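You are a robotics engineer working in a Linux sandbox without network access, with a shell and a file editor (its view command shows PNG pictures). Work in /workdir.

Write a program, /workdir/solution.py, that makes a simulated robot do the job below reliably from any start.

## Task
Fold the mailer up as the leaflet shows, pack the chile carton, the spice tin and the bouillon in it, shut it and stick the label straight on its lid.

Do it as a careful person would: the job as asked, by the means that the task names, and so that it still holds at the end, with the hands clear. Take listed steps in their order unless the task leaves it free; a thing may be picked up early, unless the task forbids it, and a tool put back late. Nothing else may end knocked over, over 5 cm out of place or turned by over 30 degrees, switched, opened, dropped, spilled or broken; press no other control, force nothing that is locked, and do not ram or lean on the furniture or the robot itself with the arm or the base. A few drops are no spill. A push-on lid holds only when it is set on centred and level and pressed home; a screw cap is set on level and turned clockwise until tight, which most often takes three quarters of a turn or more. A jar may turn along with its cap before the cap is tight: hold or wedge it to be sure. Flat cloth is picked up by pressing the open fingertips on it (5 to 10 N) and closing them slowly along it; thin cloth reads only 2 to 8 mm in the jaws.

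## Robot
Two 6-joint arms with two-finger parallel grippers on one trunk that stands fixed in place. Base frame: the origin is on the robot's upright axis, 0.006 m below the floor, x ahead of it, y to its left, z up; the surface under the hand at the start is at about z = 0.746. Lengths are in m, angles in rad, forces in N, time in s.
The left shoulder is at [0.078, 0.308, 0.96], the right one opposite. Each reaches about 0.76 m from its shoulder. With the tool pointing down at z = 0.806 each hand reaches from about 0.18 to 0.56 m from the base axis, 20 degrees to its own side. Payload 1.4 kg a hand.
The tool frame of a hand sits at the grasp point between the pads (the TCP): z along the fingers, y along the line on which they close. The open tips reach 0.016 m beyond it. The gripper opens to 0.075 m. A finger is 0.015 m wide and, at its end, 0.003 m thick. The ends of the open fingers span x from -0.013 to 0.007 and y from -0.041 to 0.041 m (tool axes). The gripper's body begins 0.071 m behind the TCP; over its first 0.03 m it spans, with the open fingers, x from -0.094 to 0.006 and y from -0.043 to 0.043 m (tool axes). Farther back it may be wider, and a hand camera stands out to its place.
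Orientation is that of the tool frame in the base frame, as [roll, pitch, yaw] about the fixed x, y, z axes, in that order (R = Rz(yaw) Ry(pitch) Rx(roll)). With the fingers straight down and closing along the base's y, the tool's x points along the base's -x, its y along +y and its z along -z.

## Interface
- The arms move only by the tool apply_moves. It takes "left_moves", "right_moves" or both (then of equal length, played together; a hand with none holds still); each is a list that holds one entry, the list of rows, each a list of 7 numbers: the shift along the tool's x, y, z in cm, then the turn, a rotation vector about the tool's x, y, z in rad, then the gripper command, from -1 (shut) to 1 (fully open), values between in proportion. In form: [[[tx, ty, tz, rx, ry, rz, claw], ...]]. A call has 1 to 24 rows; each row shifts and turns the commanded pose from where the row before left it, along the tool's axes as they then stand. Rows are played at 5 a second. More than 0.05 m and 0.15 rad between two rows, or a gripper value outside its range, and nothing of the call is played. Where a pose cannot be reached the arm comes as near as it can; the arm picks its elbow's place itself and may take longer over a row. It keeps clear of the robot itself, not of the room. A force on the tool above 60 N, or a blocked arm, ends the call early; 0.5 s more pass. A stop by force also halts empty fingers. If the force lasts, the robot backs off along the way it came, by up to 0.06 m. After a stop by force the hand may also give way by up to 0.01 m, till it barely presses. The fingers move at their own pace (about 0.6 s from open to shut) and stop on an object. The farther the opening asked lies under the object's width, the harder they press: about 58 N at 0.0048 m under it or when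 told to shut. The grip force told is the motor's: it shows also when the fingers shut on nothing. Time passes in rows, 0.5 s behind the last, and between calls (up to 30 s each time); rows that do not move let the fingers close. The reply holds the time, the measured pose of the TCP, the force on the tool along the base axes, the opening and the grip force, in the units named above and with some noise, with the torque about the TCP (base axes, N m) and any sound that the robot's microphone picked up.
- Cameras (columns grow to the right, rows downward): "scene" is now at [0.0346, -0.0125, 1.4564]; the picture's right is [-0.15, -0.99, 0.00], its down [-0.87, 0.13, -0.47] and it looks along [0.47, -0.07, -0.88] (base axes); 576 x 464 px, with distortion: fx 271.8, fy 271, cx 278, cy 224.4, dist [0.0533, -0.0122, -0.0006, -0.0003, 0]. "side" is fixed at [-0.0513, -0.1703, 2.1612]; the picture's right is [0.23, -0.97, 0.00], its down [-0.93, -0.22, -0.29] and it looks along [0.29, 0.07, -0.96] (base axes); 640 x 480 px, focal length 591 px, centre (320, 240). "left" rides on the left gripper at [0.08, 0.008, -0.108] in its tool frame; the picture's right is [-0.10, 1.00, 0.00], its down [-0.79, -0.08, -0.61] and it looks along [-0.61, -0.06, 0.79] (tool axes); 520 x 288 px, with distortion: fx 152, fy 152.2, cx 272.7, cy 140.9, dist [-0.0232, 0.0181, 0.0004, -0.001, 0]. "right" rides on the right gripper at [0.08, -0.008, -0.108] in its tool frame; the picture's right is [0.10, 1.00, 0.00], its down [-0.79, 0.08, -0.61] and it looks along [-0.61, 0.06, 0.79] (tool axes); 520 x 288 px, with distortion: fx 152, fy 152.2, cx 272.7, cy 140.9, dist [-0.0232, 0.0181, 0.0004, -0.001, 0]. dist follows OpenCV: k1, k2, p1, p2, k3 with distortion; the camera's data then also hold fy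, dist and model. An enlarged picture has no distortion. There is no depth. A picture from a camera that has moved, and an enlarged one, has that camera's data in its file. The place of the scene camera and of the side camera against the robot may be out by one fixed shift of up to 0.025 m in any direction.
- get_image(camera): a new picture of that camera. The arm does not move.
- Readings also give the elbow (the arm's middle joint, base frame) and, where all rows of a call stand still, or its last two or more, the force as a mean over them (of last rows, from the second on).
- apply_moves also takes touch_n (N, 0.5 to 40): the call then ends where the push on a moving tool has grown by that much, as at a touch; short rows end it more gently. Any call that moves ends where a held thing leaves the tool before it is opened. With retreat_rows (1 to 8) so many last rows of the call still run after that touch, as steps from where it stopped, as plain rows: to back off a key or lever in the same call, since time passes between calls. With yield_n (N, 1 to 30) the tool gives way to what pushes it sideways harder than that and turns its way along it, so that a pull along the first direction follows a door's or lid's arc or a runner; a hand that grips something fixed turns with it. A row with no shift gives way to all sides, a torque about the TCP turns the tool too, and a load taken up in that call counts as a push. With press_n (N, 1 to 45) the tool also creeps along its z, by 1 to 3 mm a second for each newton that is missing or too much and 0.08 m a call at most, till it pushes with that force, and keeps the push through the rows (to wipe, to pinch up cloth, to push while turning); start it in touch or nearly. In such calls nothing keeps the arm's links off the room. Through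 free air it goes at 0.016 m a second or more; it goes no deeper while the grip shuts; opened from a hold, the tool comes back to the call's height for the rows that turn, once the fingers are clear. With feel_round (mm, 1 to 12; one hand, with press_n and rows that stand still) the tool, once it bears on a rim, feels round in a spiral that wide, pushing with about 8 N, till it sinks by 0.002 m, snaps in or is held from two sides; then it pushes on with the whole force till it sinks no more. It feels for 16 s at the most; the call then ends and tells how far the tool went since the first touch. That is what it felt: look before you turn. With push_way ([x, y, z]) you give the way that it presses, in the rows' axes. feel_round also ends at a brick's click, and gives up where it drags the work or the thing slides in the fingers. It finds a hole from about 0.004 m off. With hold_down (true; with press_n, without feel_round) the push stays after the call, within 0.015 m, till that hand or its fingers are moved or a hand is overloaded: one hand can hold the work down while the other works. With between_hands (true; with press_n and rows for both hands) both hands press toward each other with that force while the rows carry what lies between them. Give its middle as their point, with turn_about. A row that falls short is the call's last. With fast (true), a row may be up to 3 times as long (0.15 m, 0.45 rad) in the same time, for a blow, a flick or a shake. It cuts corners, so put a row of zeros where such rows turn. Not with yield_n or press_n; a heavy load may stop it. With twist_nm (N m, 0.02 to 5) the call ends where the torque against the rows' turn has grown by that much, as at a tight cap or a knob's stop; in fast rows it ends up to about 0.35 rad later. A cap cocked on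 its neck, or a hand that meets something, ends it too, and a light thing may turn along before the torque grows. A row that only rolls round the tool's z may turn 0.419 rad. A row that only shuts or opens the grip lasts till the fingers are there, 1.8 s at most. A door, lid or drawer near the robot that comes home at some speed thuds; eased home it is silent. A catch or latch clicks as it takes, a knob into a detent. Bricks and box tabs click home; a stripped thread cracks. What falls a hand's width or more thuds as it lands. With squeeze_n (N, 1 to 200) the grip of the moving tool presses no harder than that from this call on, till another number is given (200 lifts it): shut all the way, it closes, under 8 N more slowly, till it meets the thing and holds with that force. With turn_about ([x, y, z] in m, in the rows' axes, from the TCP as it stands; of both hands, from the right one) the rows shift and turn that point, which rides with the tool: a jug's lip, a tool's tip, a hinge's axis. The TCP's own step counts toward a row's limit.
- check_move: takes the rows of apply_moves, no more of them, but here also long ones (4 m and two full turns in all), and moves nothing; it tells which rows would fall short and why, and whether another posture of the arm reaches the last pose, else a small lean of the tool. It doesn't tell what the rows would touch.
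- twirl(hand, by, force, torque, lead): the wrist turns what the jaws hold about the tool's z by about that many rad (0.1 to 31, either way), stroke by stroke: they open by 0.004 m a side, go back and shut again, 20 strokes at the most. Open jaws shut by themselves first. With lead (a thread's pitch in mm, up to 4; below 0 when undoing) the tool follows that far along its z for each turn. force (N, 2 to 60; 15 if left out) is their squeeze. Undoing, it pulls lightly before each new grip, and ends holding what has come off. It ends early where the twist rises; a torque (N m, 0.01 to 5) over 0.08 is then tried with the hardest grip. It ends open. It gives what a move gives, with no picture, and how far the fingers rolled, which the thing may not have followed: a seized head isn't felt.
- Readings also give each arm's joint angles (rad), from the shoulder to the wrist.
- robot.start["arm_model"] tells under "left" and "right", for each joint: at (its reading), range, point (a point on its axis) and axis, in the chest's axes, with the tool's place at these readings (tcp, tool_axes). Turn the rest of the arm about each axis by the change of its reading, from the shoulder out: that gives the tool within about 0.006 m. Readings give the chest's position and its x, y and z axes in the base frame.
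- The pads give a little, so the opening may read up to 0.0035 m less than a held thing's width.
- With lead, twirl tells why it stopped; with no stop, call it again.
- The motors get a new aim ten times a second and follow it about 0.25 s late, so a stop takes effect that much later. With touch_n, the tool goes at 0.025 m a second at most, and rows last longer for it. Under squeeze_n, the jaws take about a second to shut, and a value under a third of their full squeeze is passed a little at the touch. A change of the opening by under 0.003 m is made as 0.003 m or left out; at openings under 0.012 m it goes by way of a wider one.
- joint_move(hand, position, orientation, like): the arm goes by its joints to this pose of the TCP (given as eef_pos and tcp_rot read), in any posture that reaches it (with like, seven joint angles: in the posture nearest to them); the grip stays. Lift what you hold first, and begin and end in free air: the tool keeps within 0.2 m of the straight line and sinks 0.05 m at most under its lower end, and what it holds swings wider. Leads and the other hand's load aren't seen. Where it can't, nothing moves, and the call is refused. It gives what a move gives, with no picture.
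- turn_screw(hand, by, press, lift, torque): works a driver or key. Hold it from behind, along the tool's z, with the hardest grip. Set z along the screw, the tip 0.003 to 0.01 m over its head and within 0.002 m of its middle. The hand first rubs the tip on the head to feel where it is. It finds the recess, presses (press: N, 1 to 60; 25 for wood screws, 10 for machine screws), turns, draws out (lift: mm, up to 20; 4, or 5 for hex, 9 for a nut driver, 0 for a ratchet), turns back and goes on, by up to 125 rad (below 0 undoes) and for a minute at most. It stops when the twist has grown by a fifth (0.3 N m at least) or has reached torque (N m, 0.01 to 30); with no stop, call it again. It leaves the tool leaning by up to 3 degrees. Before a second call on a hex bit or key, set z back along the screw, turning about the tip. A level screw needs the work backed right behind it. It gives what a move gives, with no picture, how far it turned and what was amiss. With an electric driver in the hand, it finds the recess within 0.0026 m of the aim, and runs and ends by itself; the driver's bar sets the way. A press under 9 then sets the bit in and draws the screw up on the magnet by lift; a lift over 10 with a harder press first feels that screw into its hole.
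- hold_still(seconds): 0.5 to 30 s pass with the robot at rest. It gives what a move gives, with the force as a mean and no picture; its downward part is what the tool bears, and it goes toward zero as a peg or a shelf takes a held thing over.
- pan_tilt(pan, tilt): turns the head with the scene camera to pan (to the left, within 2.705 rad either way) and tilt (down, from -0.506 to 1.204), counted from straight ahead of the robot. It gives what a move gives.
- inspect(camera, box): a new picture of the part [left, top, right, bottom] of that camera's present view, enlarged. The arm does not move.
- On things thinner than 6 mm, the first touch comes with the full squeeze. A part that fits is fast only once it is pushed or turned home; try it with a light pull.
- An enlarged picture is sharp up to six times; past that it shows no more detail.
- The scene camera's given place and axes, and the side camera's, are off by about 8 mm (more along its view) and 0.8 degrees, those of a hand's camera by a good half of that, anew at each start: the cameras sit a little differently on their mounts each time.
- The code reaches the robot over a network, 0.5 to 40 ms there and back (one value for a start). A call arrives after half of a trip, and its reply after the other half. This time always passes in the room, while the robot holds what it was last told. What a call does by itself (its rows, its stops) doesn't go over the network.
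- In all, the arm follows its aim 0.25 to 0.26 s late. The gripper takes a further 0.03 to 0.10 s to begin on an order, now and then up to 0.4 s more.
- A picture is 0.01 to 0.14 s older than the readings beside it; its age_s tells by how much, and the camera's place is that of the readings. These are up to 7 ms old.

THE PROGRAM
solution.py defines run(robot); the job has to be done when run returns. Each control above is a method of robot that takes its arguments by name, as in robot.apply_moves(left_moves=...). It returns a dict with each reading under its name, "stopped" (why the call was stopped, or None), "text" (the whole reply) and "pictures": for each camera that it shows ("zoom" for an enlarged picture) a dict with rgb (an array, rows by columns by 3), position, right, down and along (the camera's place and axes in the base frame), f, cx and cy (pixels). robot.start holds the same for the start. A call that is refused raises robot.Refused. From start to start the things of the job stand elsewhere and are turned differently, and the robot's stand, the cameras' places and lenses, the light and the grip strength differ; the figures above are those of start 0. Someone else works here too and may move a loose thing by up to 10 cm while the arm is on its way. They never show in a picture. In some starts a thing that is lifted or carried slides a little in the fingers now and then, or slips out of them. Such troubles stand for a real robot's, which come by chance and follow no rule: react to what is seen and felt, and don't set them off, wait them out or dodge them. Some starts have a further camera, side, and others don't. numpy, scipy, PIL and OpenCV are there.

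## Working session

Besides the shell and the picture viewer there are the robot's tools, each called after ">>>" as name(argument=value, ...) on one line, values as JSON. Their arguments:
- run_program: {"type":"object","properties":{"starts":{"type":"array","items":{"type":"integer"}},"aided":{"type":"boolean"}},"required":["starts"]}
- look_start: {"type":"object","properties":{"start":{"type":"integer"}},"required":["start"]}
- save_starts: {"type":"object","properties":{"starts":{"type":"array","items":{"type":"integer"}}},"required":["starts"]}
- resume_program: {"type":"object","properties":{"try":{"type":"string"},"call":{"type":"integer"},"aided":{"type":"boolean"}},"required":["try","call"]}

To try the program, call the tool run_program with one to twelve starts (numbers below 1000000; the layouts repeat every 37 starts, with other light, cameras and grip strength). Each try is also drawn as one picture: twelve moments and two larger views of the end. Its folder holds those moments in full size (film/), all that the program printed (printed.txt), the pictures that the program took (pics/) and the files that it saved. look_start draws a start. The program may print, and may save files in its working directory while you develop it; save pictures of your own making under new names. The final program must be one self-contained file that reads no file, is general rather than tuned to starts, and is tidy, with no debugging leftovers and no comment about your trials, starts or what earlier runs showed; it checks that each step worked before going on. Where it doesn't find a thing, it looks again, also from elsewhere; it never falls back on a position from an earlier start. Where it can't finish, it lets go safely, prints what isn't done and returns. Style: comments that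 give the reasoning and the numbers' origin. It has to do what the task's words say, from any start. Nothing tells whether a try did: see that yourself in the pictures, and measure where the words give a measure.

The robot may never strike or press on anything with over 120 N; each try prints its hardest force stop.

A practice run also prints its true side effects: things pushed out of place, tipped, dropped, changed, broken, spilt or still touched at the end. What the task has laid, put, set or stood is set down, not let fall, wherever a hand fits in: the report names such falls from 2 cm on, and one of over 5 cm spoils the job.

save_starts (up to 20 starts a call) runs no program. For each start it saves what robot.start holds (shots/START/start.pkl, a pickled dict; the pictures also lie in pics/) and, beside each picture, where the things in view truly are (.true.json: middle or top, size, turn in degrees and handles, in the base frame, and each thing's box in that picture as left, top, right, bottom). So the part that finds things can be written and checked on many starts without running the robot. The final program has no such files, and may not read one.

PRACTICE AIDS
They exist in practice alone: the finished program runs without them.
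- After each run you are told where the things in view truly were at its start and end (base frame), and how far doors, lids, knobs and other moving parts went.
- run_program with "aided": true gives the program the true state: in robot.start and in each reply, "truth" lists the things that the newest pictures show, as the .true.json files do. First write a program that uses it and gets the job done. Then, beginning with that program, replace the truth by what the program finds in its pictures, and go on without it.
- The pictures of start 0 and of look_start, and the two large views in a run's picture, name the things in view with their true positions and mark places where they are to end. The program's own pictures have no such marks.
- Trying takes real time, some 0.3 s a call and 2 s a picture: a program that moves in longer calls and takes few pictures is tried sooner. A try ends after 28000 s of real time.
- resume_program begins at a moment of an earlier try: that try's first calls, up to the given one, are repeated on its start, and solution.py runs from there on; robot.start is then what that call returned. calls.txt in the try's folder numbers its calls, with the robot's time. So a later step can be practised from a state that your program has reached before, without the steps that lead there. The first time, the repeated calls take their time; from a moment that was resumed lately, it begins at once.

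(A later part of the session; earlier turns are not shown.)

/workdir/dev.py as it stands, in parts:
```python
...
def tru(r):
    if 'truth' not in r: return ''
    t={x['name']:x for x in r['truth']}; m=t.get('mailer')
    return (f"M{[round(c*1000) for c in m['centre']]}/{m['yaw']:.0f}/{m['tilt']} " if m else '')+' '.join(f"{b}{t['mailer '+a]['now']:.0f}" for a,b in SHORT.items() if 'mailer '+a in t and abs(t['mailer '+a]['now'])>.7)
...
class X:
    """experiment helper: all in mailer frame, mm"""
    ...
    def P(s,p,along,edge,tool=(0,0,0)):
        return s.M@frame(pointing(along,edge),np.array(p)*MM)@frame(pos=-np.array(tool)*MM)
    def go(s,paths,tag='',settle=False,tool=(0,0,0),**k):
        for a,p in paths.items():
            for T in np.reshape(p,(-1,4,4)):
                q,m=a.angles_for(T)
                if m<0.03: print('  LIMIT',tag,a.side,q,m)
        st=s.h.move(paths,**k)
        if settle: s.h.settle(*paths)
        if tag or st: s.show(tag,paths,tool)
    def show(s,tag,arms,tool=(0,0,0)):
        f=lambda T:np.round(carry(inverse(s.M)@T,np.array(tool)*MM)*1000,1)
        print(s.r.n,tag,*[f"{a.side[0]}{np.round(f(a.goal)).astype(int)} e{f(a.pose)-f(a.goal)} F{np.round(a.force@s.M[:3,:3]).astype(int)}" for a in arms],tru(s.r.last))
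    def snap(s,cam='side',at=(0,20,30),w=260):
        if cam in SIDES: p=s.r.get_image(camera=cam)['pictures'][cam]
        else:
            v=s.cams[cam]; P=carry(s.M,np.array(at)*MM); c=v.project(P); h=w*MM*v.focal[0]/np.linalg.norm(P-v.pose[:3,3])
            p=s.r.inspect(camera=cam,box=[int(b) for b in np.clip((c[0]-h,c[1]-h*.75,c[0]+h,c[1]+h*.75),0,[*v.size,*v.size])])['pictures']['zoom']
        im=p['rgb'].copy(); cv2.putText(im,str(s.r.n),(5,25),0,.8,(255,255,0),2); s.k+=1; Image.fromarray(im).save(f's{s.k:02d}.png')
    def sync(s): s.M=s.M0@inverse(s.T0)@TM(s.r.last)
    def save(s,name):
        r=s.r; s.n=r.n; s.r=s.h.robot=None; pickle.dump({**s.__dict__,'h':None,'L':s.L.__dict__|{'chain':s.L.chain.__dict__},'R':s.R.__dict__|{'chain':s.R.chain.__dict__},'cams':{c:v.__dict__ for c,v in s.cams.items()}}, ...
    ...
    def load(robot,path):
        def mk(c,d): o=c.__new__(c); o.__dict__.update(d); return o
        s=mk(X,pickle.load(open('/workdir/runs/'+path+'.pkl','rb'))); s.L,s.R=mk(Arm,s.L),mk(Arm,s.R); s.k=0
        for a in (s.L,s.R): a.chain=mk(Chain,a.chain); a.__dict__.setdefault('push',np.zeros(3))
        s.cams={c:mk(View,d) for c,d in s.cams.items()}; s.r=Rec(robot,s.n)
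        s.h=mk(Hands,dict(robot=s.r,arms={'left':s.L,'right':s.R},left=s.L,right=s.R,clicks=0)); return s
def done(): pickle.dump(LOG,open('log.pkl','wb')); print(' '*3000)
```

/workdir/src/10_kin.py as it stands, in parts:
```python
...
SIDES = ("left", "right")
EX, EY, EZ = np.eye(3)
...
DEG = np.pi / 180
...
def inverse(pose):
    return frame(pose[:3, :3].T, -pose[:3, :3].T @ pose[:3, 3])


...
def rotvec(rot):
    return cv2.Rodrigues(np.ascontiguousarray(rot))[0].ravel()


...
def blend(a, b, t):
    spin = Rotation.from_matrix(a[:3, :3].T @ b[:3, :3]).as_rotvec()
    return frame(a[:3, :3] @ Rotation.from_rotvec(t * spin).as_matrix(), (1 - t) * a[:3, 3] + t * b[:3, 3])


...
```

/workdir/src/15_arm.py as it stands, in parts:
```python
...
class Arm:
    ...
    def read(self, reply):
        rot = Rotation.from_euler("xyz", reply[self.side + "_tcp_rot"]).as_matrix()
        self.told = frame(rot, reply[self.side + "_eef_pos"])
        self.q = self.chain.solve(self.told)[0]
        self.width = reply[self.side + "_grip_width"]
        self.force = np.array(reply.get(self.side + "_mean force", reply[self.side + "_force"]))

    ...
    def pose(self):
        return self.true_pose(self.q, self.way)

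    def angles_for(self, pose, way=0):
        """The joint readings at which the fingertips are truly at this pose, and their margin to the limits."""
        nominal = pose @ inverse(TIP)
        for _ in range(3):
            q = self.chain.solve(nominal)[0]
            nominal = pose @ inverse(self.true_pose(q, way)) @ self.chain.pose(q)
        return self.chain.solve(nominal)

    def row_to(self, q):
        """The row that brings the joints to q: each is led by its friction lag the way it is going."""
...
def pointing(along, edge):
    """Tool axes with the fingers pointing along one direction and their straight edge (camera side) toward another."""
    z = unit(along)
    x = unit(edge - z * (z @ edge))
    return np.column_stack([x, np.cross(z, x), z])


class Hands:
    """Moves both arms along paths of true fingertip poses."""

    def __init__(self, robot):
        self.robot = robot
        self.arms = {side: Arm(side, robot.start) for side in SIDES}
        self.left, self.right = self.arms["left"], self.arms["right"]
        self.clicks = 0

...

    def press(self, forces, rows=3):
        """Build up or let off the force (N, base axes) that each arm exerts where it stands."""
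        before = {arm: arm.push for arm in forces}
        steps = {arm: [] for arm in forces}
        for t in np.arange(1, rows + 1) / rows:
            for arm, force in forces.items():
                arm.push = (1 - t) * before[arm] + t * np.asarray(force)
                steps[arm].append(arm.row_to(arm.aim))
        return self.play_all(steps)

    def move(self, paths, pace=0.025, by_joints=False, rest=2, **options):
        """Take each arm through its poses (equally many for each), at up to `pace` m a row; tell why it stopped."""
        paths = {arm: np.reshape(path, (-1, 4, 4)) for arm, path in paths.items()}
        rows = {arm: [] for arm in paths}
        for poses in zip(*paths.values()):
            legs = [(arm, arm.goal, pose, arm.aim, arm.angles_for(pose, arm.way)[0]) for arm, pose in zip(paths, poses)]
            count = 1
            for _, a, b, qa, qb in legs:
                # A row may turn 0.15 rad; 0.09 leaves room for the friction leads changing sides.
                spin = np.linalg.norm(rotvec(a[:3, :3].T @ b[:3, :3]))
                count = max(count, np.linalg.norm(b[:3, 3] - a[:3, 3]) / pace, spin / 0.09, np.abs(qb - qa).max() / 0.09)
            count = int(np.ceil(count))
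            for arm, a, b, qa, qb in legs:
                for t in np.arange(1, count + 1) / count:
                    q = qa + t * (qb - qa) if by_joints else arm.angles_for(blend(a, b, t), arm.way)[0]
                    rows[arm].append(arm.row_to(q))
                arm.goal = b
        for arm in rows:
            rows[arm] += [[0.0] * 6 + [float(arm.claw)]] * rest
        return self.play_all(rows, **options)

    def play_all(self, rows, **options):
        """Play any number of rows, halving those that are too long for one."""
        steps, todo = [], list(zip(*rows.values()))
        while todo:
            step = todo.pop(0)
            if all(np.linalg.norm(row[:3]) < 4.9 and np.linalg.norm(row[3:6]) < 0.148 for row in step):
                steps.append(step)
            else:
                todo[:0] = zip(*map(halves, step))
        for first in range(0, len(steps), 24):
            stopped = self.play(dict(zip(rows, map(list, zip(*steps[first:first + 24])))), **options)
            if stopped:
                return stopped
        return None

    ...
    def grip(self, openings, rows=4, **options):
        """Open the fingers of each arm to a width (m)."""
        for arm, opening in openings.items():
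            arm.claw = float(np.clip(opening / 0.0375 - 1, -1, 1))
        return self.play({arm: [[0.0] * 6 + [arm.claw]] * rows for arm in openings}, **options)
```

>>> resume_program(try="012_start31", call=76, aided=true)

```text
start 31: the program ran to its end; ended at 215 s after 40 calls; force stops 0; side effects: kit box is still touched; picture: runs/013_start31/film.png
truly, at the start (base frame, m): mailer middle [0.431, -0.006, 0.738], turned -78.0 degrees; chile carton middle [0.421, 0.431, 0.745], turned -58.0 degrees; mailer inside top [0.435, -0.005, 0.739], turned -78.0 degrees; spice tin middle [0.374, 0.313, 0.745], turned -20.0 degrees; bouillon middle [0.228, -0.37, 0.744], turned -90.0 degrees; label middle [0.389, -0.405, 0.811], turned -94.0 degrees; mailer right front ear middle [0.362, -0.152, 0.738], turned to -0.0 degrees (shut 90.0, open 0.0); mailer right outer wall middle [0.458, -0.138, 0.738], turned to 0.0 degrees (shut 90.0, open 0.0); mailer right wall top middle [0.465, -0.172, 0.738], turned to 0.0 degrees (shut 90.0, open 0.0); mailer right inner wall middle [0.472, -0.206, 0.738], turned to 0.0 degrees (shut 90.0, open 0.0); mailer front wall middle [0.335, -0.025, 0.738], turned to 0.0 degrees (shut 90.0, open 0.0); mailer left front ear middle [0.31, 0.102, 0.738], turned to -0.0 degrees (shut 90.0, open 0.0); mailer left wall top middle [0.397, 0.161, 0.738], turned to 0.0 degrees (shut 90.0, open 0.0); mailer left inner wall middle [0.39, 0.194, 0.738], turned to 0.0 degrees (shut 90.0, open 0.0); mailer left outer wall middle [0.404, 0.126, 0.738], turned to 0.0 degrees (shut 90.0, open 0.0); mailer right back ear middle [0.552, -0.114, 0.738], turned to 0.0 degrees (shut 90.0, open 0.0)
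truly, at the end (base frame, m): mailer middle [0.436, -0.003, 0.738], turned -78.0 degrees; chile carton middle [0.421, 0.431, 0.745], turned -58.0 degrees; mailer inside top [0.44, -0.003, 0.739], turned -78.0 degrees; spice tin middle [0.374, 0.313, 0.745], turned -20.0 degrees; bouillon middle [0.228, -0.37, 0.744], turned -90.0 degrees; label middle [0.389, -0.405, 0.811], turned -94.0 degrees; mailer front wall middle [0.341, -0.024, 0.738], turned to 1.0 degrees (shut 90.0, open 0.0); mailer left outer wall middle [0.407, 0.128, 0.738], turned to 0.0 degrees (shut 90.0, open 0.0); mailer right front ear middle [0.37, -0.151, 0.738], turned to -0.0 degrees (shut 90.0, open 0.0); mailer left back ear middle [0.503, 0.144, 0.738], turned to 0.1 degrees (shut 90.0, open 0.0); mailer back wall middle [0.532, 0.018, 0.738], turned to 0.0 degrees (shut 90.0, open 0.0); mailer left wall top middle [0.4, 0.162, 0.738], turned to -0.0 degrees (shut 90.0, open 0.0); mailer left inner wall middle [0.392, 0.196, 0.738], turned to -0.0 degrees (shut 90.0, open 0.0); mailer right outer wall middle [0.465, -0.135, 0.738], turned to 0.0 degrees (shut 90.0, open 0.0); mailer left front ear middle [0.314, 0.103, 0.738], turned to -0.0 degrees (shut 90.0, open 0.0); mailer left lid wing middle [0.603, 0.152, 0.738], turned to 0.0 degrees (shut 90.0, open 0.0)
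truly, parts that move: mailer right front ear turns from 90 (shut) to 0 (open) degrees: -0 at the start, -0 to -0 on the way, -0 at the end; mailer right outer wall turns from 90 (shut) to 0 (open) degrees: 0 at the start, 0 to 0 on the way, 0 at the end; mailer right wall top turns from 90 (shut) to 0 (open) degrees: 0 at the start, 0 to 0 on the way, -0 at the end; mailer right inner wall turns from 90 (shut) to 0 (open) degrees: 0 at the start, 0 to 0 on the way, 0 at the end; mailer front wall turns from 90 (shut) to 0 (open) degrees: 0 at the start, 0 to 1.2 on the way, 1 at the end; mailer left front ear turns from 90 (shut) to 0 (open) degrees: -0 at the start, -0 to -0 on the way, -0 at the end; mailer left wall top turns from 90 (shut) to 0 (open) degrees: 0 at the start, 0 to 0 on the way, -0 at the end; mailer left inner wall turns from 90 (shut) to 0 (open) degrees: 0 at the start, 0 to 0 on the way, -0 at the end
```

```bash
cd /workdir && ./last
```

```text
runs/013_start31
78 hold l[-70 45 1] e[ 0.2 -0.3 -0.3] F[-1 -1 10] r[ 60 -136 8] e[ 0. -0.5 -3.6] F[ 1 -3 0] M[431, -6, 738]/-78/0 
79 table r[ 60 -136 -2] e[ 1.4 -2.2 2.1] F[ 0 -1 6] M[431, -6, 738]/-78/0 
80 open r[ 60 -136 -2] e[1.4 2.9 2.5] F[ 0 -1 8] M[436, -3, 738]/-78/0 F1
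0.0136
81 push r[ 60 -136 -2] e[0.9 3.7 2.7] F[-1 -3 6] M[436, -3, 738]/-78/0 F1
82 up r[ 60 -136 0] e[1. 3.9 0.5] F[ 0 -1 2] M[436, -3, 738]/-78/0 F1
83 up r[ 60 -136 3] e[ 1. 4.1 -2.6] F[ 0 -1 -1] M[436, -3, 738]/-78/0 F1
84 up r[ 60 -136 8] e[-5.4 12.6 0.5] F[ 0 -1 -2] M[436, -3, 738]/-78/0 F1
85 up r[ 60 -136 15] e[-8.1 17.7 0.8] F[ 0 0 -2] M[436, -3, 738]/-78/0 F1
87 a25 r[ 60 -128 29] e[-4.2 13.9 4.6] F[-1 2 -1] M[436, -3, 738]/-78/0 F1
88 under r[ 60 -115 25] e[-2.8 13.2 4.4] F[0 0 1] M[436, -3, 738]/-78/0 F1
90 off r[ 60 -115 25] e[ 1.1 4.8 -1.5] F[0 0 1] M[436, -3, 738]/-78/0 F1
CHECKPOINT up 90
91 fold r[ 60 -95 35] e[ 0. -1.5 -3.2] F[ 1 -3 0] M[436, -3, 738]/-78/0 F1
92 free r[ 60 -140 40] e[ 0.2 -0.5 -1.5] F[-1 2 -1] M[436, -3, 738]/-78/0 F1
 later M[436, -3, 738]/-78/0 F1
95 fold r[ 60 -68 40] e[ 0.8 -1.1 -3.1] F[ 1 -3 1] M[436, -3, 738]/-78/0 F1
96 free r[ 60 -140 40] e[ 1.5 0. -2.7] F[-1 2 -1] M[436, -3, 738]/-78/0 F1
 later M[436, -3, 738]/-78/0 F1
99 fold r[ 60 -45 40] e[-1.3 -0.4 -2.3] F[ 1 -3 1] M[436, -3, 738]/-78/0 F1
100 free r[ 60 -140 40] e[ 0.8 0. -1.6] F[ 0 2 -2] M[436, -3, 738]/-78/0 F1
 later M[436, -3, 738]/-78/0 F1
103 fold r[ 60 -25 35] e[ 0.5 -1.2 -2.2] F[ 1 -3 1] M[436, -3, 738]/-78/0 F1
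104 free r[ 60 -140 40] e[ 0.6 -0.3 -1.3] F[-1 2 -1] M[436, -3, 738]/-78/0 F1
 later M[436, -3, 738]/-78/0 F1
107 fold r[ 60 -20 15] e[ 0.8 -2.3 -2.6] F[ 0 -1 1] M[436, -3, 738]/-78/0 F1
 !! 108 apply_moves the right forearm leant on something, up to 5 N
108 free r[ 60 -140 40] e[ 0.3 -0.7 -2. ] F[-1 2 -1] M[436, -3, 738]/-78/0 F1
 later M[436, -3, 738]/-78/0 F1
 !! 111 apply_moves right hand out of reach, approached as far as the arm can: row 11 (row 11: the arm would meet the other arm; short by 0.01 m and 0.0 rad)
 !! refused 111 joint_move it found no way there; nothing moved
111 fold r[ 60 -21 7] e[ 0.2 -0.1 -0.7] F[ 0 -2 1] M[436, -3, 738]/-78/0 F1
112 free r[ 60 -140 40] e[ 3.6 -3.8 -10. ] F[-1 2 -1] M[436, -3, 738]/-78/0 F1
 later M[436, -3, 738]/-78/0 F1
 later M[436, -3, 738]/-78/0 F1
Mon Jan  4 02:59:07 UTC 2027
```

```bash
cd /workdir && python3 - <<'E'
s=open('src/15_arm.py').read()
a=s.index("    def press(self"); b=s.index("    def play_all(")
s=s[:a]+'''    def press(self, forces, rows=3):
        """Build up or let off the force (N, base axes) that each arm exerts where it stands."""
        return self.move({arm: Step(arm.goal, push=force, rows=rows) for arm, force in forces.items()})

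    def move(self, paths, pace=0.025, by_joints=False, rest=2, **options):
        """Take each arm through its steps (equally many for each), at up to `pace` m a row; tell why it stopped."""
        paths = {arm: [s if isinstance(s, Step) else Step(s) for s in (path if isinstance(path, list) else [path])]
                 for arm, path in paths.items()}
        rows = {arm: [] for arm in paths}
        for steps in zip(*paths.values()):
            legs = [(arm, step, arm.angles_for(step.pose, arm.way)[0]) for arm, step in zip(paths, steps)]
            count = 1
            for arm, step, angles in legs:
                # A row may turn 0.15 rad; 0.1 leaves room for the friction leads changing sides.
                gap = inverse(arm.goal) @ step.pose
                spin = max(np.linalg.norm(rotvec(gap[:3, :3])), *np.abs(angles - arm.aim))
                count = max(count, step.rows, np.linalg.norm(gap[:3, 3]) / pace, spin / 0.1)
            count = int(np.ceil(count))
            for arm, step, angles in legs:
                aim, push, claw = arm.aim, arm.push, arm.claw
                if np.allclose(step.pose, arm.goal):
                    angles = aim
                for t in np.arange(1, count + 1) / count:
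                    if step.push is not None:
                        arm.push = push + t * (step.push - push)
                    if step.opening is not None:
                        arm.claw = claw + t * (claw_for(step.opening) - claw)
                    if by_joints or angles is aim:
                        rows[arm].append(arm.row_to(aim + t * (angles - aim)))
                    else:
                        rows[arm].append(arm.row_to(arm.angles_for(blend(arm.goal, step.pose, t), arm.way)[0]))
                arm.goal = step.pose
        for arm in rows:
            rows[arm] += [[0.0] * 6 + [float(arm.claw)]] * rest
        return self.play_all(rows, **options)

'''+s[b:]
s=s.replace("arm.claw = float(np.clip(opening / 0.0375 - 1, -1, 1))","arm.claw = claw_for(opening)")
s=s.replace('''class Hands:''','''def claw_for(opening):
    return float(np.clip(opening / 0.0375 - 1, -1, 1))


class Step:
    """A pose for the fingertips, the force (N) and the opening (m) they are to have there, and the fewest rows to it."""

    def __init__(self, pose, push=None, opening=None, rows=1):
        self.pose, self.push, self.opening, self.rows = pose, push, opening, rows


class Hands:''')
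open('src/15_arm.py','w').write(s)
s=open('dev.py').read()
s=s.replace("for T in np.reshape(p,(-1,4,4)):\n                q,m=a.angles_for(T)","for T in (p if isinstance(p,list) else [p]):\n                q,m=a.angles_for(getattr(T,'pose',T))")
open('dev.py','w').write(s)
E
cat > exp/e7.py <<'E'
def ang(x,n): 
    t={a['name']:a for a in x.r.last['truth']}
    return t['mailer '+n]['now'] if 'mailer '+n in t else np.nan
def run(robot):
    x=X.load(robot,'012_start31/cal'); L,R,P=x.L,x.R,x.P; W=x.M[:3,:3]
    sgn=np.sign(pointing(-EZ,EX)[1,1]); t=(0,-20*sgn,0)
    f=lambda p,tilt=22:P(p,(0,np.sin(tilt*DEG),-np.cos(tilt*DEG)),(1,0,0),t); 
    hl=lambda p:P(p,(.2,0,-1),(-1,-.3,0))
    x.h.grip({R:.04})
    x.go({L:hl((-70,45,1)),R:f((50,-134,10))},pace=.008); x.h.press({L:-25*EZ}); x.show('hold',[L])
    x.go({R:f((50,-134,0))},'table',pace=.004,tool=t)
    x.go({R:Step(f((50,-131,0)),push=W@(0,4,-2),rows=3)},'p4',tool=t)
    x.go({R:Step(f((50,-130,0)),push=W@(0,8,-2),rows=3)},'p8',tool=t)
    def arc(a,N=8,T=2,r=63): 
        c,s=np.cos(a*DEG),np.sin(a*DEG)
        return Step(f((50,-66.5-r*c,r*s)),push=W@(0,N*c+T*s,-N*s+T*c),rows=3)
    for a in (2,6,15,30,45,60):
        x.go({R:arc(a)},f'a{a}',tool=t)
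        if a>10 and ang(x,'front wall')<4: return done()
    x.snap()
    x.go({R:arc(60,0,0)},'off',tool=t)
    x.save('up')
    done()
E
./mk exp/e7.py
```

```text
(no output)
```

>>> resume_program(try="012_start31", call=76, aided=true)

```text
start 31: the program ran to its end; ended at 128 s after 9 calls; force stops 0; side effects: kit box is still touched; picture: runs/014_start31/film.png
truly, at the start (base frame, m): mailer middle [0.431, -0.006, 0.738], turned -78.0 degrees; chile carton middle [0.421, 0.431, 0.745], turned -58.0 degrees; mailer inside top [0.435, -0.005, 0.739], turned -78.0 degrees; spice tin middle [0.374, 0.313, 0.745], turned -20.0 degrees; bouillon middle [0.228, -0.37, 0.744], turned -90.0 degrees; label middle [0.389, -0.405, 0.811], turned -94.0 degrees; mailer right front ear middle [0.362, -0.152, 0.738], turned to -0.0 degrees (shut 90.0, open 0.0); mailer right outer wall middle [0.458, -0.138, 0.738], turned to 0.0 degrees (shut 90.0, open 0.0); mailer right wall top middle [0.465, -0.172, 0.738], turned to 0.0 degrees (shut 90.0, open 0.0); mailer right inner wall middle [0.472, -0.206, 0.738], turned to 0.0 degrees (shut 90.0, open 0.0); mailer front wall middle [0.335, -0.025, 0.738], turned to 0.0 degrees (shut 90.0, open 0.0); mailer left front ear middle [0.31, 0.102, 0.738], turned to -0.0 degrees (shut 90.0, open 0.0); mailer left wall top middle [0.397, 0.161, 0.738], turned to 0.0 degrees (shut 90.0, open 0.0); mailer left inner wall middle [0.39, 0.194, 0.738], turned to 0.0 degrees (shut 90.0, open 0.0); mailer left outer wall middle [0.404, 0.126, 0.738], turned to 0.0 degrees (shut 90.0, open 0.0); mailer right back ear middle [0.552, -0.114, 0.738], turned to 0.0 degrees (shut 90.0, open 0.0)
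truly, at the end (base frame, m): mailer middle [0.432, -0.006, 0.738], turned -78.0 degrees; chile carton middle [0.421, 0.431, 0.745], turned -58.0 degrees; mailer inside top [0.436, -0.005, 0.739], turned -78.0 degrees; spice tin middle [0.374, 0.313, 0.745], turned -20.0 degrees; bouillon middle [0.228, -0.37, 0.744], turned -90.0 degrees; label middle [0.389, -0.405, 0.811], turned -94.0 degrees; mailer left back ear middle [0.5, 0.141, 0.738], turned to 0.0 degrees (shut 90.0, open 0.0); mailer front wall middle [0.337, -0.027, 0.738], turned to 0.5 degrees (shut 90.0, open 0.0); mailer left outer wall middle [0.404, 0.126, 0.738], turned to 0.0 degrees (shut 90.0, open 0.0); mailer back wall middle [0.528, 0.015, 0.738], turned to 0.0 degrees (shut 90.0, open 0.0); mailer left wall top middle [0.397, 0.16, 0.738], turned to -0.0 degrees (shut 90.0, open 0.0); mailer right front ear middle [0.365, -0.153, 0.738], turned to 0.0 degrees (shut 90.0, open 0.0); mailer left inner wall middle [0.389, 0.194, 0.738], turned to -0.0 degrees (shut 90.0, open 0.0); mailer right outer wall middle [0.461, -0.138, 0.738], turned to 0.0 degrees (shut 90.0, open 0.0); mailer left front ear middle [0.31, 0.101, 0.738], turned to 0.0 degrees (shut 90.0, open 0.0); mailer left lid wing middle [0.6, 0.148, 0.738], turned to 0.0 degrees (shut 90.0, open 0.0)
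truly, parts that move: mailer right front ear turns from 90 (shut) to 0 (open) degrees: -0 at the start, -0 to -0 on the way, 0 at the end; mailer right outer wall turns from 90 (shut) to 0 (open) degrees: 0 at the start, 0 to 0 on the way, 0 at the end; mailer right wall top turns from 90 (shut) to 0 (open) degrees: 0 at the start, 0 to 0 on the way, 0 at the end; mailer right inner wall turns from 90 (shut) to 0 (open) degrees: 0 at the start, 0 to 0 on the way, 0 at the end; mailer front wall turns from 90 (shut) to 0 (open) degrees: 0 at the start, 0 to 2.7 on the way, 0.5 at the end; mailer left front ear turns from 90 (shut) to 0 (open) degrees: -0 at the start, -0 to -0 on the way, 0 at the end; mailer left wall top turns from 90 (shut) to 0 (open) degrees: 0 at the start, 0 to 0 on the way, -0 at the end; mailer left inner wall turns from 90 (shut) to 0 (open) degrees: 0 at the start, 0 to 0 on the way, -0 at the end
```

```bash
cd /workdir && ./last
```

```text
runs/014_start31
79 hold l[-70 45 1] e[-1.8 -3.4 -5.9] F[ 2 2 25] M[431, -6, 738]/-78/0 
80 table r[ 50 -134 0] e[ 1.8 -2.2 0.6] F[ 0 -2 6] M[431, -6, 738]/-78/0 
81 p4 r[ 50 -131 0] e[ 0.5 -4.3 0.4] F[ 1 -8 7] M[431, -6, 738]/-78/0 
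82 p8 r[ 50 -130 0] e[-3. 2.6 0.7] F[ 2 -9 4] M[431, -6, 738]/-78/0 
83 a2 r[ 50 -130 2] e[-2.8 2.9 -0.4] F[ 0 -8 -3] M[432, -6, 738]/-78/0 F1
84 a6 r[ 50 -129 7] e[-2.2 2.9 -2.9] F[ 0 -8 -3] M[432, -6, 738]/-78/0 F3
85 a15 r[ 50 -127 16] e[-23.9 53.4 28.9] F[ 0 0 -1] M[432, -6, 738]/-78/0 
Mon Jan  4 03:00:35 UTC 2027
```

```bash
cd /workdir && python3 - <<'E'
s=open('dev.py').read()
s=s.replace("""        if cam in SIDES: p=""","""        if cam in SIDES and w!=260: p=s.r.inspect(camera=cam,box=[int(at[0]-w),int(at[1]-w*.55),int(at[0]+w),int(at[1]+w*.55)])['pictures']['zoom']
        elif cam in SIDES: p=""")
s=s.replace("    def sync(s)","""    def ang(s,n):
        t={a['name']:a for a in s.r.last['truth']}
        return t['mailer '+n]['now'] if 'mailer '+n in t else np.nan
    def sync(s)""")
s=s.replace("""['now']:.0f}\"""","""['now']:.{int(abs(t['mailer '+a]['now'])<10)}f}\"""")
open('dev.py','w').write(s)
E
cat > exp/e7.py <<'E'
def run(robot):
    x=X.load(robot,'012_start31/cal'); L,R,P=x.L,x.R,x.P; W=x.M[:3,:3]
    sgn=np.sign(pointing(-EZ,EX)[1,1]); t=(0,-20*sgn,0)
    f=lambda p,tilt=15:P(p,(0,np.sin(tilt*DEG),-np.cos(tilt*DEG)),(1,0,0),t); 
    hl=lambda p:P(p,(.2,0,-1),(-1,-.3,0))
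    x.h.grip({R:.04})
    x.go({L:hl((-70,45,1)),R:f((50,-131,10))},pace=.008); x.h.press({L:-15*EZ}); x.show('hold',[L])
    x.go({R:f((50,-131,1))},'table',pace=.004,tool=t)
    sn=lambda:x.snap('right',(294,122),24); sn()
    x.go({R:Step(f((50,-130,1)),push=W@(0,4,0),rows=3)},'p4',tool=t); sn()
    def arc(a,N=4,T=1,r=63): 
        c,s=np.cos(a*DEG),np.sin(a*DEG)
        return Step(f((50,-66.5-r*c,r*s)),push=W@(0,N*c+T*s,-N*s+T*c),rows=2)
    for a in (2,3,4,5,6,8,10,12,14,17,20,25,30,40,50,60):
        x.go({R:arc(a)},f'a{a}',tool=t)
        if a in (3,6,10,20): sn()
        if np.linalg.norm(R.pose[:3,3]-R.goal[:3,3])>.015: return done()
    x.go({R:arc(60,0,0)},'off',tool=t)
    x.save('up')
    done()
E
./mk exp/e7.py
```

```text
(no output)
```

>>> resume_program(try="012_start31", call=76, aided=true)

```text
start 31: the program ran to its end; ended at 130 s after 15 calls; force stops 0; side effects: kit box is still touched; picture: runs/015_start31/film.png
truly, at the start (base frame, m): mailer middle [0.431, -0.006, 0.738], turned -78.0 degrees; chile carton middle [0.421, 0.431, 0.745], turned -58.0 degrees; mailer inside top [0.435, -0.005, 0.739], turned -78.0 degrees; spice tin middle [0.374, 0.313, 0.745], turned -20.0 degrees; bouillon middle [0.228, -0.37, 0.744], turned -90.0 degrees; label middle [0.389, -0.405, 0.811], turned -94.0 degrees; mailer right front ear middle [0.362, -0.152, 0.738], turned to -0.0 degrees (shut 90.0, open 0.0); mailer right outer wall middle [0.458, -0.138, 0.738], turned to 0.0 degrees (shut 90.0, open 0.0); mailer right wall top middle [0.465, -0.172, 0.738], turned to 0.0 degrees (shut 90.0, open 0.0); mailer right inner wall middle [0.472, -0.206, 0.738], turned to 0.0 degrees (shut 90.0, open 0.0); mailer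 front wall middle [0.335, -0.025, 0.738], turned to 0.0 degrees (shut 90.0, open 0.0); mailer left front ear middle [0.31, 0.102, 0.738], turned to -0.0 degrees (shut 90.0, open 0.0); mailer left wall top middle [0.397, 0.161, 0.738], turned to 0.0 degrees (shut 90.0, open 0.0); mailer left inner wall middle [0.39, 0.194, 0.738], turned to 0.0 degrees (shut 90.0, open 0.0); mailer left outer wall middle [0.404, 0.126, 0.738], turned to 0.0 degrees (shut 90.0, open 0.0); mailer right back ear middle [0.552, -0.114, 0.738], turned to 0.0 degrees (shut 90.0, open 0.0)
truly, at the end (base frame, m): mailer middle [0.432, -0.006, 0.738], turned -78.0 degrees; chile carton middle [0.421, 0.431, 0.745], turned -58.0 degrees; mailer inside top [0.436, -0.005, 0.739], turned -78.0 degrees; spice tin middle [0.374, 0.313, 0.745], turned -20.0 degrees; bouillon middle [0.228, -0.37, 0.744], turned -90.0 degrees; label middle [0.389, -0.405, 0.811], turned -94.0 degrees; mailer front wall middle [0.336, -0.026, 0.738], turned to 0.9 degrees (shut 90.0, open 0.0); mailer left back ear middle [0.5, 0.141, 0.738], turned to 0.0 degrees (shut 90.0, open 0.0); mailer left outer wall middle [0.404, 0.126, 0.738], turned to 0.0 degrees (shut 90.0, open 0.0); mailer back wall middle [0.528, 0.014, 0.738], turned to 0.0 degrees (shut 90.0, open 0.0); mailer right front ear middle [0.363, -0.153, 0.738], turned to 0.0 degrees (shut 90.0, open 0.0); mailer left wall top middle [0.397, 0.16, 0.738], turned to -0.0 degrees (shut 90.0, open 0.0); mailer right outer wall middle [0.459, -0.138, 0.738], turned to 0.0 degrees (shut 90.0, open 0.0); mailer left inner wall middle [0.39, 0.194, 0.738], turned to -0.0 degrees (shut 90.0, open 0.0); mailer left front ear middle [0.31, 0.101, 0.738],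 turned to 0.0 degrees (shut 90.0, open 0.0); mailer left lid wing middle [0.6, 0.147, 0.738], turned to 0.0 degrees (shut 90.0, open 0.0)
truly, parts that move: mailer right front ear turns from 90 (shut) to 0 (open) degrees: -0 at the start, -0 to -0 on the way, 0 at the end; mailer right outer wall turns from 90 (shut) to 0 (open) degrees: 0 at the start, 0 to 0 on the way, 0 at the end; mailer right wall top turns from 90 (shut) to 0 (open) degrees: 0 at the start, 0 to 0 on the way, 0 at the end; mailer right inner wall turns from 90 (shut) to 0 (open) degrees: 0 at the start, 0 to 0 on the way, 0 at the end; mailer front wall turns from 90 (shut) to 0 (open) degrees: 0 at the start, 0 to 2.4 on the way, 0.9 at the end; mailer left front ear turns from 90 (shut) to 0 (open) degrees: -0 at the start, -0 to -0 on the way, 0 at the end; mailer left wall top turns from 90 (shut) to 0 (open) degrees: 0 at the start, 0 to 0 on the way, -0 at the end; mailer left inner wall turns from 90 (shut) to 0 (open) degrees: 0 at the start, 0 to 0 on the way, -0 at the end
```

```bash
cd /workdir && ./last 2
```

```text
runs/015_start31
79 hold l[-70 45 1] e[ 0.1 -1. -2.1] F[ 2 2 17] M[431, -6, 738]/-78/0 
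80 table r[ 50 -131 1] e[ 1.1 -1.4 -0.7] F[-1 -2 7] M[431, -6, 738]/-78/0 
82 p4 r[ 50 -130 1] e[-1.1 2. 0. ] F[ 1 -6 3] M[431, -6, 738]/-78/0 
84 a2 r[ 50 -130 2] e[-1.1 1.7 -1.4] F[ 0 -4 -1] M[431, -6, 738]/-78/0 
85 a3 r[ 50 -129 3] e[-1. 2. -1.3] F[-1 -4 -3] M[431, -6, 738]/-78/0 F1.2
87 a4 r[ 50 -129 4] e[-0.9 1.9 -2.4] F[-1 -4 -3] M[431, -6, 738]/-78/0 F1.2
88 a5 r[ 50 -129 6] e[-0.8 2.3 -2.8] F[ 0 -4 -3] M[431, -6, 738]/-78/0 F1.7
89 a6 r[ 50 -129 7] e[-0.2 2. -3.1] F[ 0 -4 -3] M[432, -6, 738]/-78/0 F2.4
91 a8 r[ 50 -129 9] e[-4.4 16.5 3.6] F[ 0 -3 -3] M[432, -6, 738]/-78/0 F0.9
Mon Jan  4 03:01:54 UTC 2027
```

View /workdir/tmp/a.png

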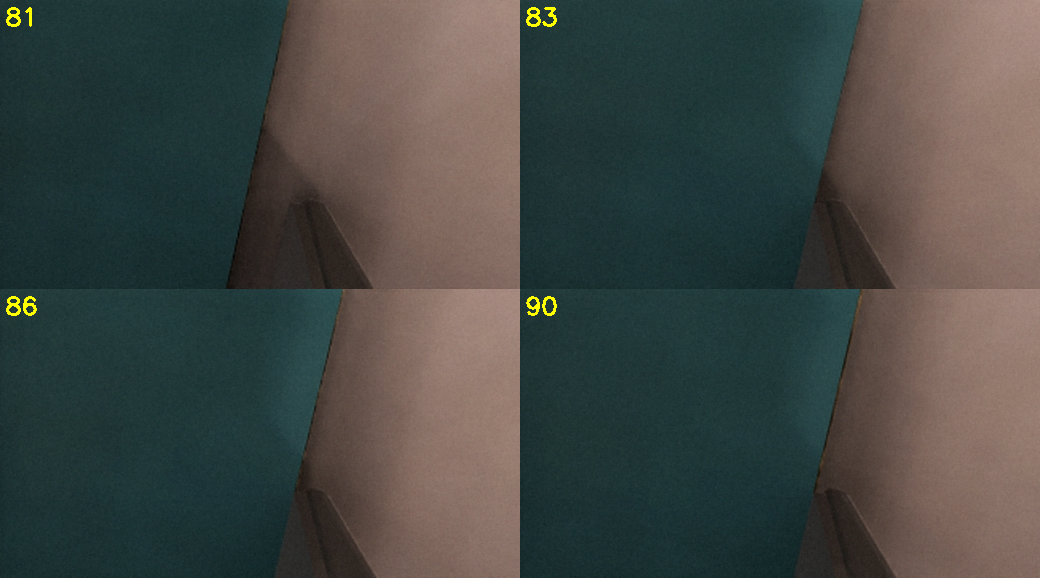

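```bash
cd /workdir && cat > exp/e8.py <<'E'
def run(robot):
    x=X.load(robot,'012_start31/cal'); L,R,P=x.L,x.R,x.P; W=x.M[:3,:3]
    t=(0,20*np.sign(pointing(-EZ,-EY)[0,1]),0)
    f=lambda p,tilt=10:P(p,(-np.sin(tilt*DEG),0,-np.cos(tilt*DEG)),(0,-1,0),t); 
    hl=lambda p:P(p,(.2,0,-1),(-1,-.3,0))
    x.h.grip({R:.04})
    x.go({L:hl((-70,45,1)),R:f((165,-92,30))},by_joints=True); x.h.press({L:-15*EZ}); x.show('hold',[L])
    for name,y,hx,r in (('ear',-92,100,62.5),('side',0,173.2,61.5)):
        e=hx+r
        x.go({R:[f((e+2,y,80)),f((e+2,y,10))]})
        x.go({R:f((e+2,y,0))},'table',pace=.004,tool=t)
        x.go({R:Step(f((e,y,0)),push=W@(-5,0,-1),rows=3)},'p4',tool=t)
        def arc(a,N=5,T=1,d=0): 
            c,s=np.cos(a*DEG),np.sin(a*DEG)
            return Step(f((hx+(r+d)*c,y,(r+d)*s)),push=W@(-N*c-T*s,0,-N*s+T*c),rows=2)
        for a in (4,10,20,30,45,60):
            x.go({R:arc(a)},f'a{a}',tool=t,rest=0)
            if np.linalg.norm(R.pose[:3,3]-R.goal[:3,3])>.025: break
        x.snap()
        x.go({R:arc(a,0,0,8)},'off',tool=t)
        x.go({R:f((e+15,y,60))},'away',tool=t)
        print('   later',tru(x.r.hold_still(seconds=3)))
    x.save('up')
    done()
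E
./mk exp/e8.py
```

```text
(no output)
```

>>> resume_program(try="012_start31", call=76, aided=true)

```text
start 31: the program ran to its end; ended at 156 s after 29 calls; force stops 0; side effects: kit box is still touched; picture: runs/016_start31/film.png
truly, at the start (base frame, m): mailer middle [0.431, -0.006, 0.738], turned -78.0 degrees; chile carton middle [0.421, 0.431, 0.745], turned -58.0 degrees; mailer inside top [0.435, -0.005, 0.739], turned -78.0 degrees; spice tin middle [0.374, 0.313, 0.745], turned -20.0 degrees; bouillon middle [0.228, -0.37, 0.744], turned -90.0 degrees; label middle [0.389, -0.405, 0.811], turned -94.0 degrees; mailer right front ear middle [0.362, -0.152, 0.738], turned to -0.0 degrees (shut 90.0, open 0.0); mailer right outer wall middle [0.458, -0.138, 0.738], turned to 0.0 degrees (shut 90.0, open 0.0); mailer right wall top middle [0.465, -0.172, 0.738], turned to 0.0 degrees (shut 90.0, open 0.0); mailer right inner wall middle [0.472, -0.206, 0.738], turned to 0.0 degrees (shut 90.0, open 0.0); mailer front wall middle [0.335, -0.025, 0.738], turned to 0.0 degrees (shut 90.0, open 0.0); mailer left front ear middle [0.31, 0.102, 0.738], turned to -0.0 degrees (shut 90.0, open 0.0); mailer left wall top middle [0.397, 0.161, 0.738], turned to 0.0 degrees (shut 90.0, open 0.0); mailer left inner wall middle [0.39, 0.194, 0.738], turned to 0.0 degrees (shut 90.0, open 0.0); mailer left outer wall middle [0.404, 0.126, 0.738], turned to 0.0 degrees (shut 90.0, open 0.0); mailer right back ear middle [0.552, -0.114, 0.738], turned to 0.0 degrees (shut 90.0, open 0.0)
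truly, at the end (base frame, m): mailer middle [0.431, -0.006, 0.738], turned -79.0 degrees; chile carton middle [0.421, 0.431, 0.745], turned -58.0 degrees; mailer inside top [0.435, -0.005, 0.739], turned -79.0 degrees; spice tin middle [0.374, 0.313, 0.745], turned -20.0 degrees; bouillon middle [0.228, -0.37, 0.744], turned -90.0 degrees; label middle [0.389, -0.405, 0.811], turned -94.0 degrees; mailer left back ear middle [0.5, 0.141, 0.738], turned to 0.0 degrees (shut 90.0, open 0.0); mailer left outer wall middle [0.404, 0.127, 0.738], turned to 0.0 degrees (shut 90.0, open 0.0); mailer right inner wall middle [0.471, -0.206, 0.739], turned to 0.3 degrees (shut 90.0, open 0.0); mailer back wall middle [0.527, 0.014, 0.738], turned to 0.0 degrees (shut 90.0, open 0.0); mailer right wall top middle [0.464, -0.172, 0.739], turned to 0.1 degrees (shut 90.0, open 0.0); mailer left wall top middle [0.397, 0.161, 0.738], turned to -0.0 degrees (shut 90.0, open 0.0); mailer right outer wall middle [0.457, -0.138, 0.738], turned to 0.5 degrees (shut 90.0, open 0.0); mailer left inner wall middle [0.391, 0.195, 0.738], turned to -0.0 degrees (shut 90.0, open 0.0); mailer left front ear middle [0.31, 0.103, 0.738], turned to 0.0 degrees (shut 90.0, open 0.0); mailer left lid wing middle [0.6, 0.146, 0.738], turned to 0.0 degrees (shut 90.0, open 0.0)
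truly, parts that move: mailer right front ear turns from 90 (shut) to 0 (open) degrees: -0 at the start, -0 to 55.6 on the way, 24.7 at the end; mailer right outer wall turns from 90 (shut) to 0 (open) degrees: 0 at the start, 0 to 4.9 on the way, 0.5 at the end; mailer right wall top turns from 90 (shut) to 0 (open) degrees: 0 at the start, 0 to 14.4 on the way, 0.1 at the end; mailer right inner wall turns from 90 (shut) to 0 (open) degrees: 0 at the start, 0 to 14.1 on the way, 0.3 at the end; mailer front wall turns from 90 (shut) to 0 (open) degrees: 0 at the start, 0 to 0 on the way, -0 at the end; mailer left front ear turns from 90 (shut) to 0 (open) degrees: -0 at the start, -0 to -0 on the way, 0 at the end; mailer left wall top turns from 90 (shut) to 0 (open) degrees: 0 at the start, 0 to 0 on the way, -0 at the end; mailer left inner wall turns from 90 (shut) to 0 (open) degrees: 0 at the start, 0 to 0 on the way, -0 at the end
```

```bash
cd /workdir && ./last 2
```

```text
runs/016_start31
79 hold l[-70 45 1] e[ 0. -0.9 -2.1] F[ 1 1 15] M[431, -6, 738]/-78/0 
81 table r[164 -92 0] e[-1.1 -0.8 -0.2] F[1 1 4] M[431, -6, 738]/-78/0 
82 p4 r[162 -92 0] e[-0.8 -1.2 -0.1] F[6 0 8] M[431, -6, 738]/-78/0 
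83 a4 r[162 -92 4] e[-2.1 -1.6 -2.5] F[ 4 1 -1] M[431, -6, 738]/-79/0 Rfe2.0
84 a10 r[162 -92 11] e[-2. -2.1 -3.6] F[ 5 0 -2] M[431, -6, 738]/-79/0 Rfe6.9
85 a20 r[159 -92 21] e[-0.9 -2.1 -5.1] F[ 5 -1 -1] M[431, -6, 738]/-79/0 Rfe15
86 a30 r[154 -92 31] e[ 0.3 -2. -5.2] F[ 6 -1 1] M[431, -6, 738]/-79/0 Rfe25
87 a45 r[144 -92 44] e[ 0.3 -2.1 -2.9] F[5 0 2] M[431, -6, 738]/-79/0 Rfe42
88 a60 r[131 -92 54] e[ 2.6 -2. -3. ] F[4 0 3] M[431, -6, 738]/-79/0 Rfe56
90 off r[135 -92 61] e[-0.7 -1. -3.4] F[ 0 0 -2] M[431, -6, 738]/-79/0 Rfe25
91 away r[178 -92 60] e[ 0.4 -1.9 -3.5] F[ 0 3 -1] M[431, -6, 738]/-79/0 Rfe25
 later M[431, -6, 738]/-79/0 Rfe25
94 table r[237 0 0] e[ 1. 0.2 -0.7] F[0 0 2] M[431, -6, 738]/-79/0 Rfe25
95 p4 r[235 0 0] e[ 0.4 -0.7 -0.2] F[5 1 6] M[431, -6, 738]/-79/0 Rfe25
96 a4 r[235 0 4] e[-3.3 -1.2 -4.9] F[ 4 1 -2] M[431, -6, 738]/-79/0 Rfe25
97 a10 r[234 0 11] e[-2.4 -1.4 -7.9] F[ 5 0 -1] M[431, -6, 738]/-79/0 Rfe25 Ro1.4
98 a20 r[231 0 21] e[-0.5 -1.2 -6.9] F[5 0 0] M[431, -6, 738]/-79/0 Rfe25 Ro3.3 Rt3.3 Ri3.0
99 a30 r[226 0 31] e[ 3. -1.2 -10.8] F[ 4 0 -1] M[431, -6, 738]/-79/0 Rfe25 Ro4.0 Rt5.2 Ri4.9
100 a45 r[217 0 44] e[ 8.8 -1.1 -11.7] F[ 6 0 -1] M[431, -6, 738]/-79/0 Rfe25 Ro4.7 Rt10 Ri9.7
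101 a60 r[204 0 53] e[ 16.7 -0.9 -12.8] F[6 0 1] M[431, -6, 738]/-79/0 Rfe25 Ro4.9 Rt14 Ri14
103 off r[208 0 60] e[ 3.8 -2.4 -5.9] F[ 0 0 -2] M[431, -6, 738]/-79/0 Rfe25
104 away r[250 0 60] e[ 4.6 -1.9 -1.4] F[-1 -5 0] M[431, -6, 738]/-79/0 
 later M[431, -6, 738]/-79/0 
CHECKPOINT up 105
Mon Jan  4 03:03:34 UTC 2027
```

```bash
cd /workdir
cat > exp/e7.py <<'E'
def run(robot):
    x=X.load(robot,'012_start31/cal'); L,R,P=x.L,x.R,x.P; W=x.M[:3,:3]
    sgn=np.sign(pointing(-EZ,EX)[1,1]); t=(0,-20*sgn,0); tilt=5
    f=lambda p:P(p,(0,np.sin(tilt*DEG),-np.cos(tilt*DEG)),(1,0,0),t); 
    hl=lambda p:P(p,(.2,0,-1),(-1,-.3,0))
    x.h.grip({R:.04})
    x.go({L:hl((-70,45,1)),R:f((50,-131,10))},pace=.008); x.h.press({L:-30*EZ}); x.show('hold',[L])
    for X0,tilt,N,r in ((50,5,7,63),(108,8,7,60.5),(30,8,12,63)):
        x.sync()
        x.go({R:Step(f((X0,-68-r,10)),push=np.zeros(3),rows=5)})
        x.go({R:f((X0,-68-r,1))},'table',pace=.004,tool=t)
        x.go({R:Step(f((X0,-66.5-r,1)),push=W@(0,N,-2),rows=4)},'p4',tool=t)
        def arc(a,N=N,T=None): 
            c,s=np.cos(a*DEG),np.sin(a*DEG); T=1+min(a,30)/30*4 if T is None else T
            return Step(f((X0,-66.5-r*c,r*s)),push=W@(0,N*c+T*s,-N*s+T*c),rows=2)
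        for a in (3,6,9,12,16,20,30,45,60):
            x.go({R:arc(a)},f'a{a}',tool=t,rest=0)
            if np.linalg.norm(R.pose[:3,3]-R.goal[:3,3])>.02: break
        else: break
    x.go({R:arc(60,0,0)},'off',tool=t)
    x.save('up')
    done()
E
./mk exp/e7.py
```

```text
(no output)
```

>>> resume_program(try="012_start31", call=76, aided=true)

```text
start 31: the program ran to its end; ended at 163 s after 43 calls; force stops 0; side effects: kit box is still touched; picture: runs/017_start31/film.png
truly, at the start (base frame, m): mailer middle [0.431, -0.006, 0.738], turned -78.0 degrees; chile carton middle [0.421, 0.431, 0.745], turned -58.0 degrees; mailer inside top [0.435, -0.005, 0.739], turned -78.0 degrees; spice tin middle [0.374, 0.313, 0.745], turned -20.0 degrees; bouillon middle [0.228, -0.37, 0.744], turned -90.0 degrees; label middle [0.389, -0.405, 0.811], turned -94.0 degrees; mailer right front ear middle [0.362, -0.152, 0.738], turned to -0.0 degrees (shut 90.0, open 0.0); mailer right outer wall middle [0.458, -0.138, 0.738], turned to 0.0 degrees (shut 90.0, open 0.0); mailer right wall top middle [0.465, -0.172, 0.738], turned to 0.0 degrees (shut 90.0, open 0.0); mailer right inner wall middle [0.472, -0.206, 0.738], turned to 0.0 degrees (shut 90.0, open 0.0); mailer front wall middle [0.335, -0.025, 0.738], turned to 0.0 degrees (shut 90.0, open 0.0); mailer left front ear middle [0.31, 0.102, 0.738], turned to -0.0 degrees (shut 90.0, open 0.0); mailer left wall top middle [0.397, 0.161, 0.738], turned to 0.0 degrees (shut 90.0, open 0.0); mailer left inner wall middle [0.39, 0.194, 0.738], turned to 0.0 degrees (shut 90.0, open 0.0); mailer left outer wall middle [0.404, 0.126, 0.738], turned to 0.0 degrees (shut 90.0,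 open 0.0); mailer right back ear middle [0.552, -0.114, 0.738], turned to 0.0 degrees (shut 90.0, open 0.0)
truly, at the end (base frame, m): mailer middle [0.438, -0.008, 0.738], turned -75.0 degrees; chile carton middle [0.421, 0.431, 0.745], turned -58.0 degrees; mailer inside top [0.441, -0.007, 0.739], turned -75.0 degrees; spice tin middle [0.374, 0.313, 0.745], turned -20.0 degrees; bouillon middle [0.228, -0.37, 0.744], turned -90.0 degrees; label middle [0.389, -0.405, 0.811], turned -94.0 degrees; mailer front wall middle [0.343, -0.033, 0.738], turned to 1.1 degrees (shut 90.0, open 0.0); mailer left back ear middle [0.498, 0.143, 0.738], turned to 0.0 degrees (shut 90.0, open 0.0); mailer left outer wall middle [0.403, 0.123, 0.738], turned to 0.0 degrees (shut 90.0, open 0.0); mailer back wall middle [0.532, 0.018, 0.738], turned to 0.0 degrees (shut 90.0, open 0.0); mailer left wall top middle [0.394, 0.156, 0.738], turned to -0.0 degrees (shut 90.0, open 0.0); mailer right front ear middle [0.378, -0.158, 0.739], turned to 0.6 degrees (shut 90.0, open 0.0); mailer left inner wall middle [0.385, 0.19, 0.738], turned to -0.0 degrees (shut 90.0, open 0.0); mailer right outer wall middle [0.472, -0.138, 0.738], turned to 0.0 degrees (shut 90.0, open 0.0); mailer left front ear middle [0.311, 0.093, 0.738], turned to 0.0 degrees (shut 90.0, open 0.0); mailer left lid wing middle [0.597, 0.155, 0.738], turned to 0.0 degrees (shut 90.0, open 0.0)
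truly, parts that move: mailer right front ear turns from 90 (shut) to 0 (open) degrees: -0 at the start, -0 to 0.6 on the way, 0.6 at the end; mailer right outer wall turns from 90 (shut) to 0 (open) degrees: 0 at the start, 0 to 0 on the way, 0 at the end; mailer right wall top turns from 90 (shut) to 0 (open) degrees: 0 at the start, 0 to 0 on the way, 0 at the end; mailer right inner wall turns from 90 (shut) to 0 (open) degrees: 0 at the start, 0 to 0 on the way, 0 at the end; mailer front wall turns from 90 (shut) to 0 (open) degrees: 0 at the start, 0 to 9.8 on the way, 1.1 at the end; mailer left front ear turns from 90 (shut) to 0 (open) degrees: -0 at the start, -0 to -0 on the way, 0 at the end; mailer left wall top turns from 90 (shut) to 0 (open) degrees: 0 at the start, 0 to 0 on the way, -0 at the end; mailer left inner wall turns from 90 (shut) to 0 (open) degrees: 0 at the start, 0 to 0 on the way, -0 at the end
```

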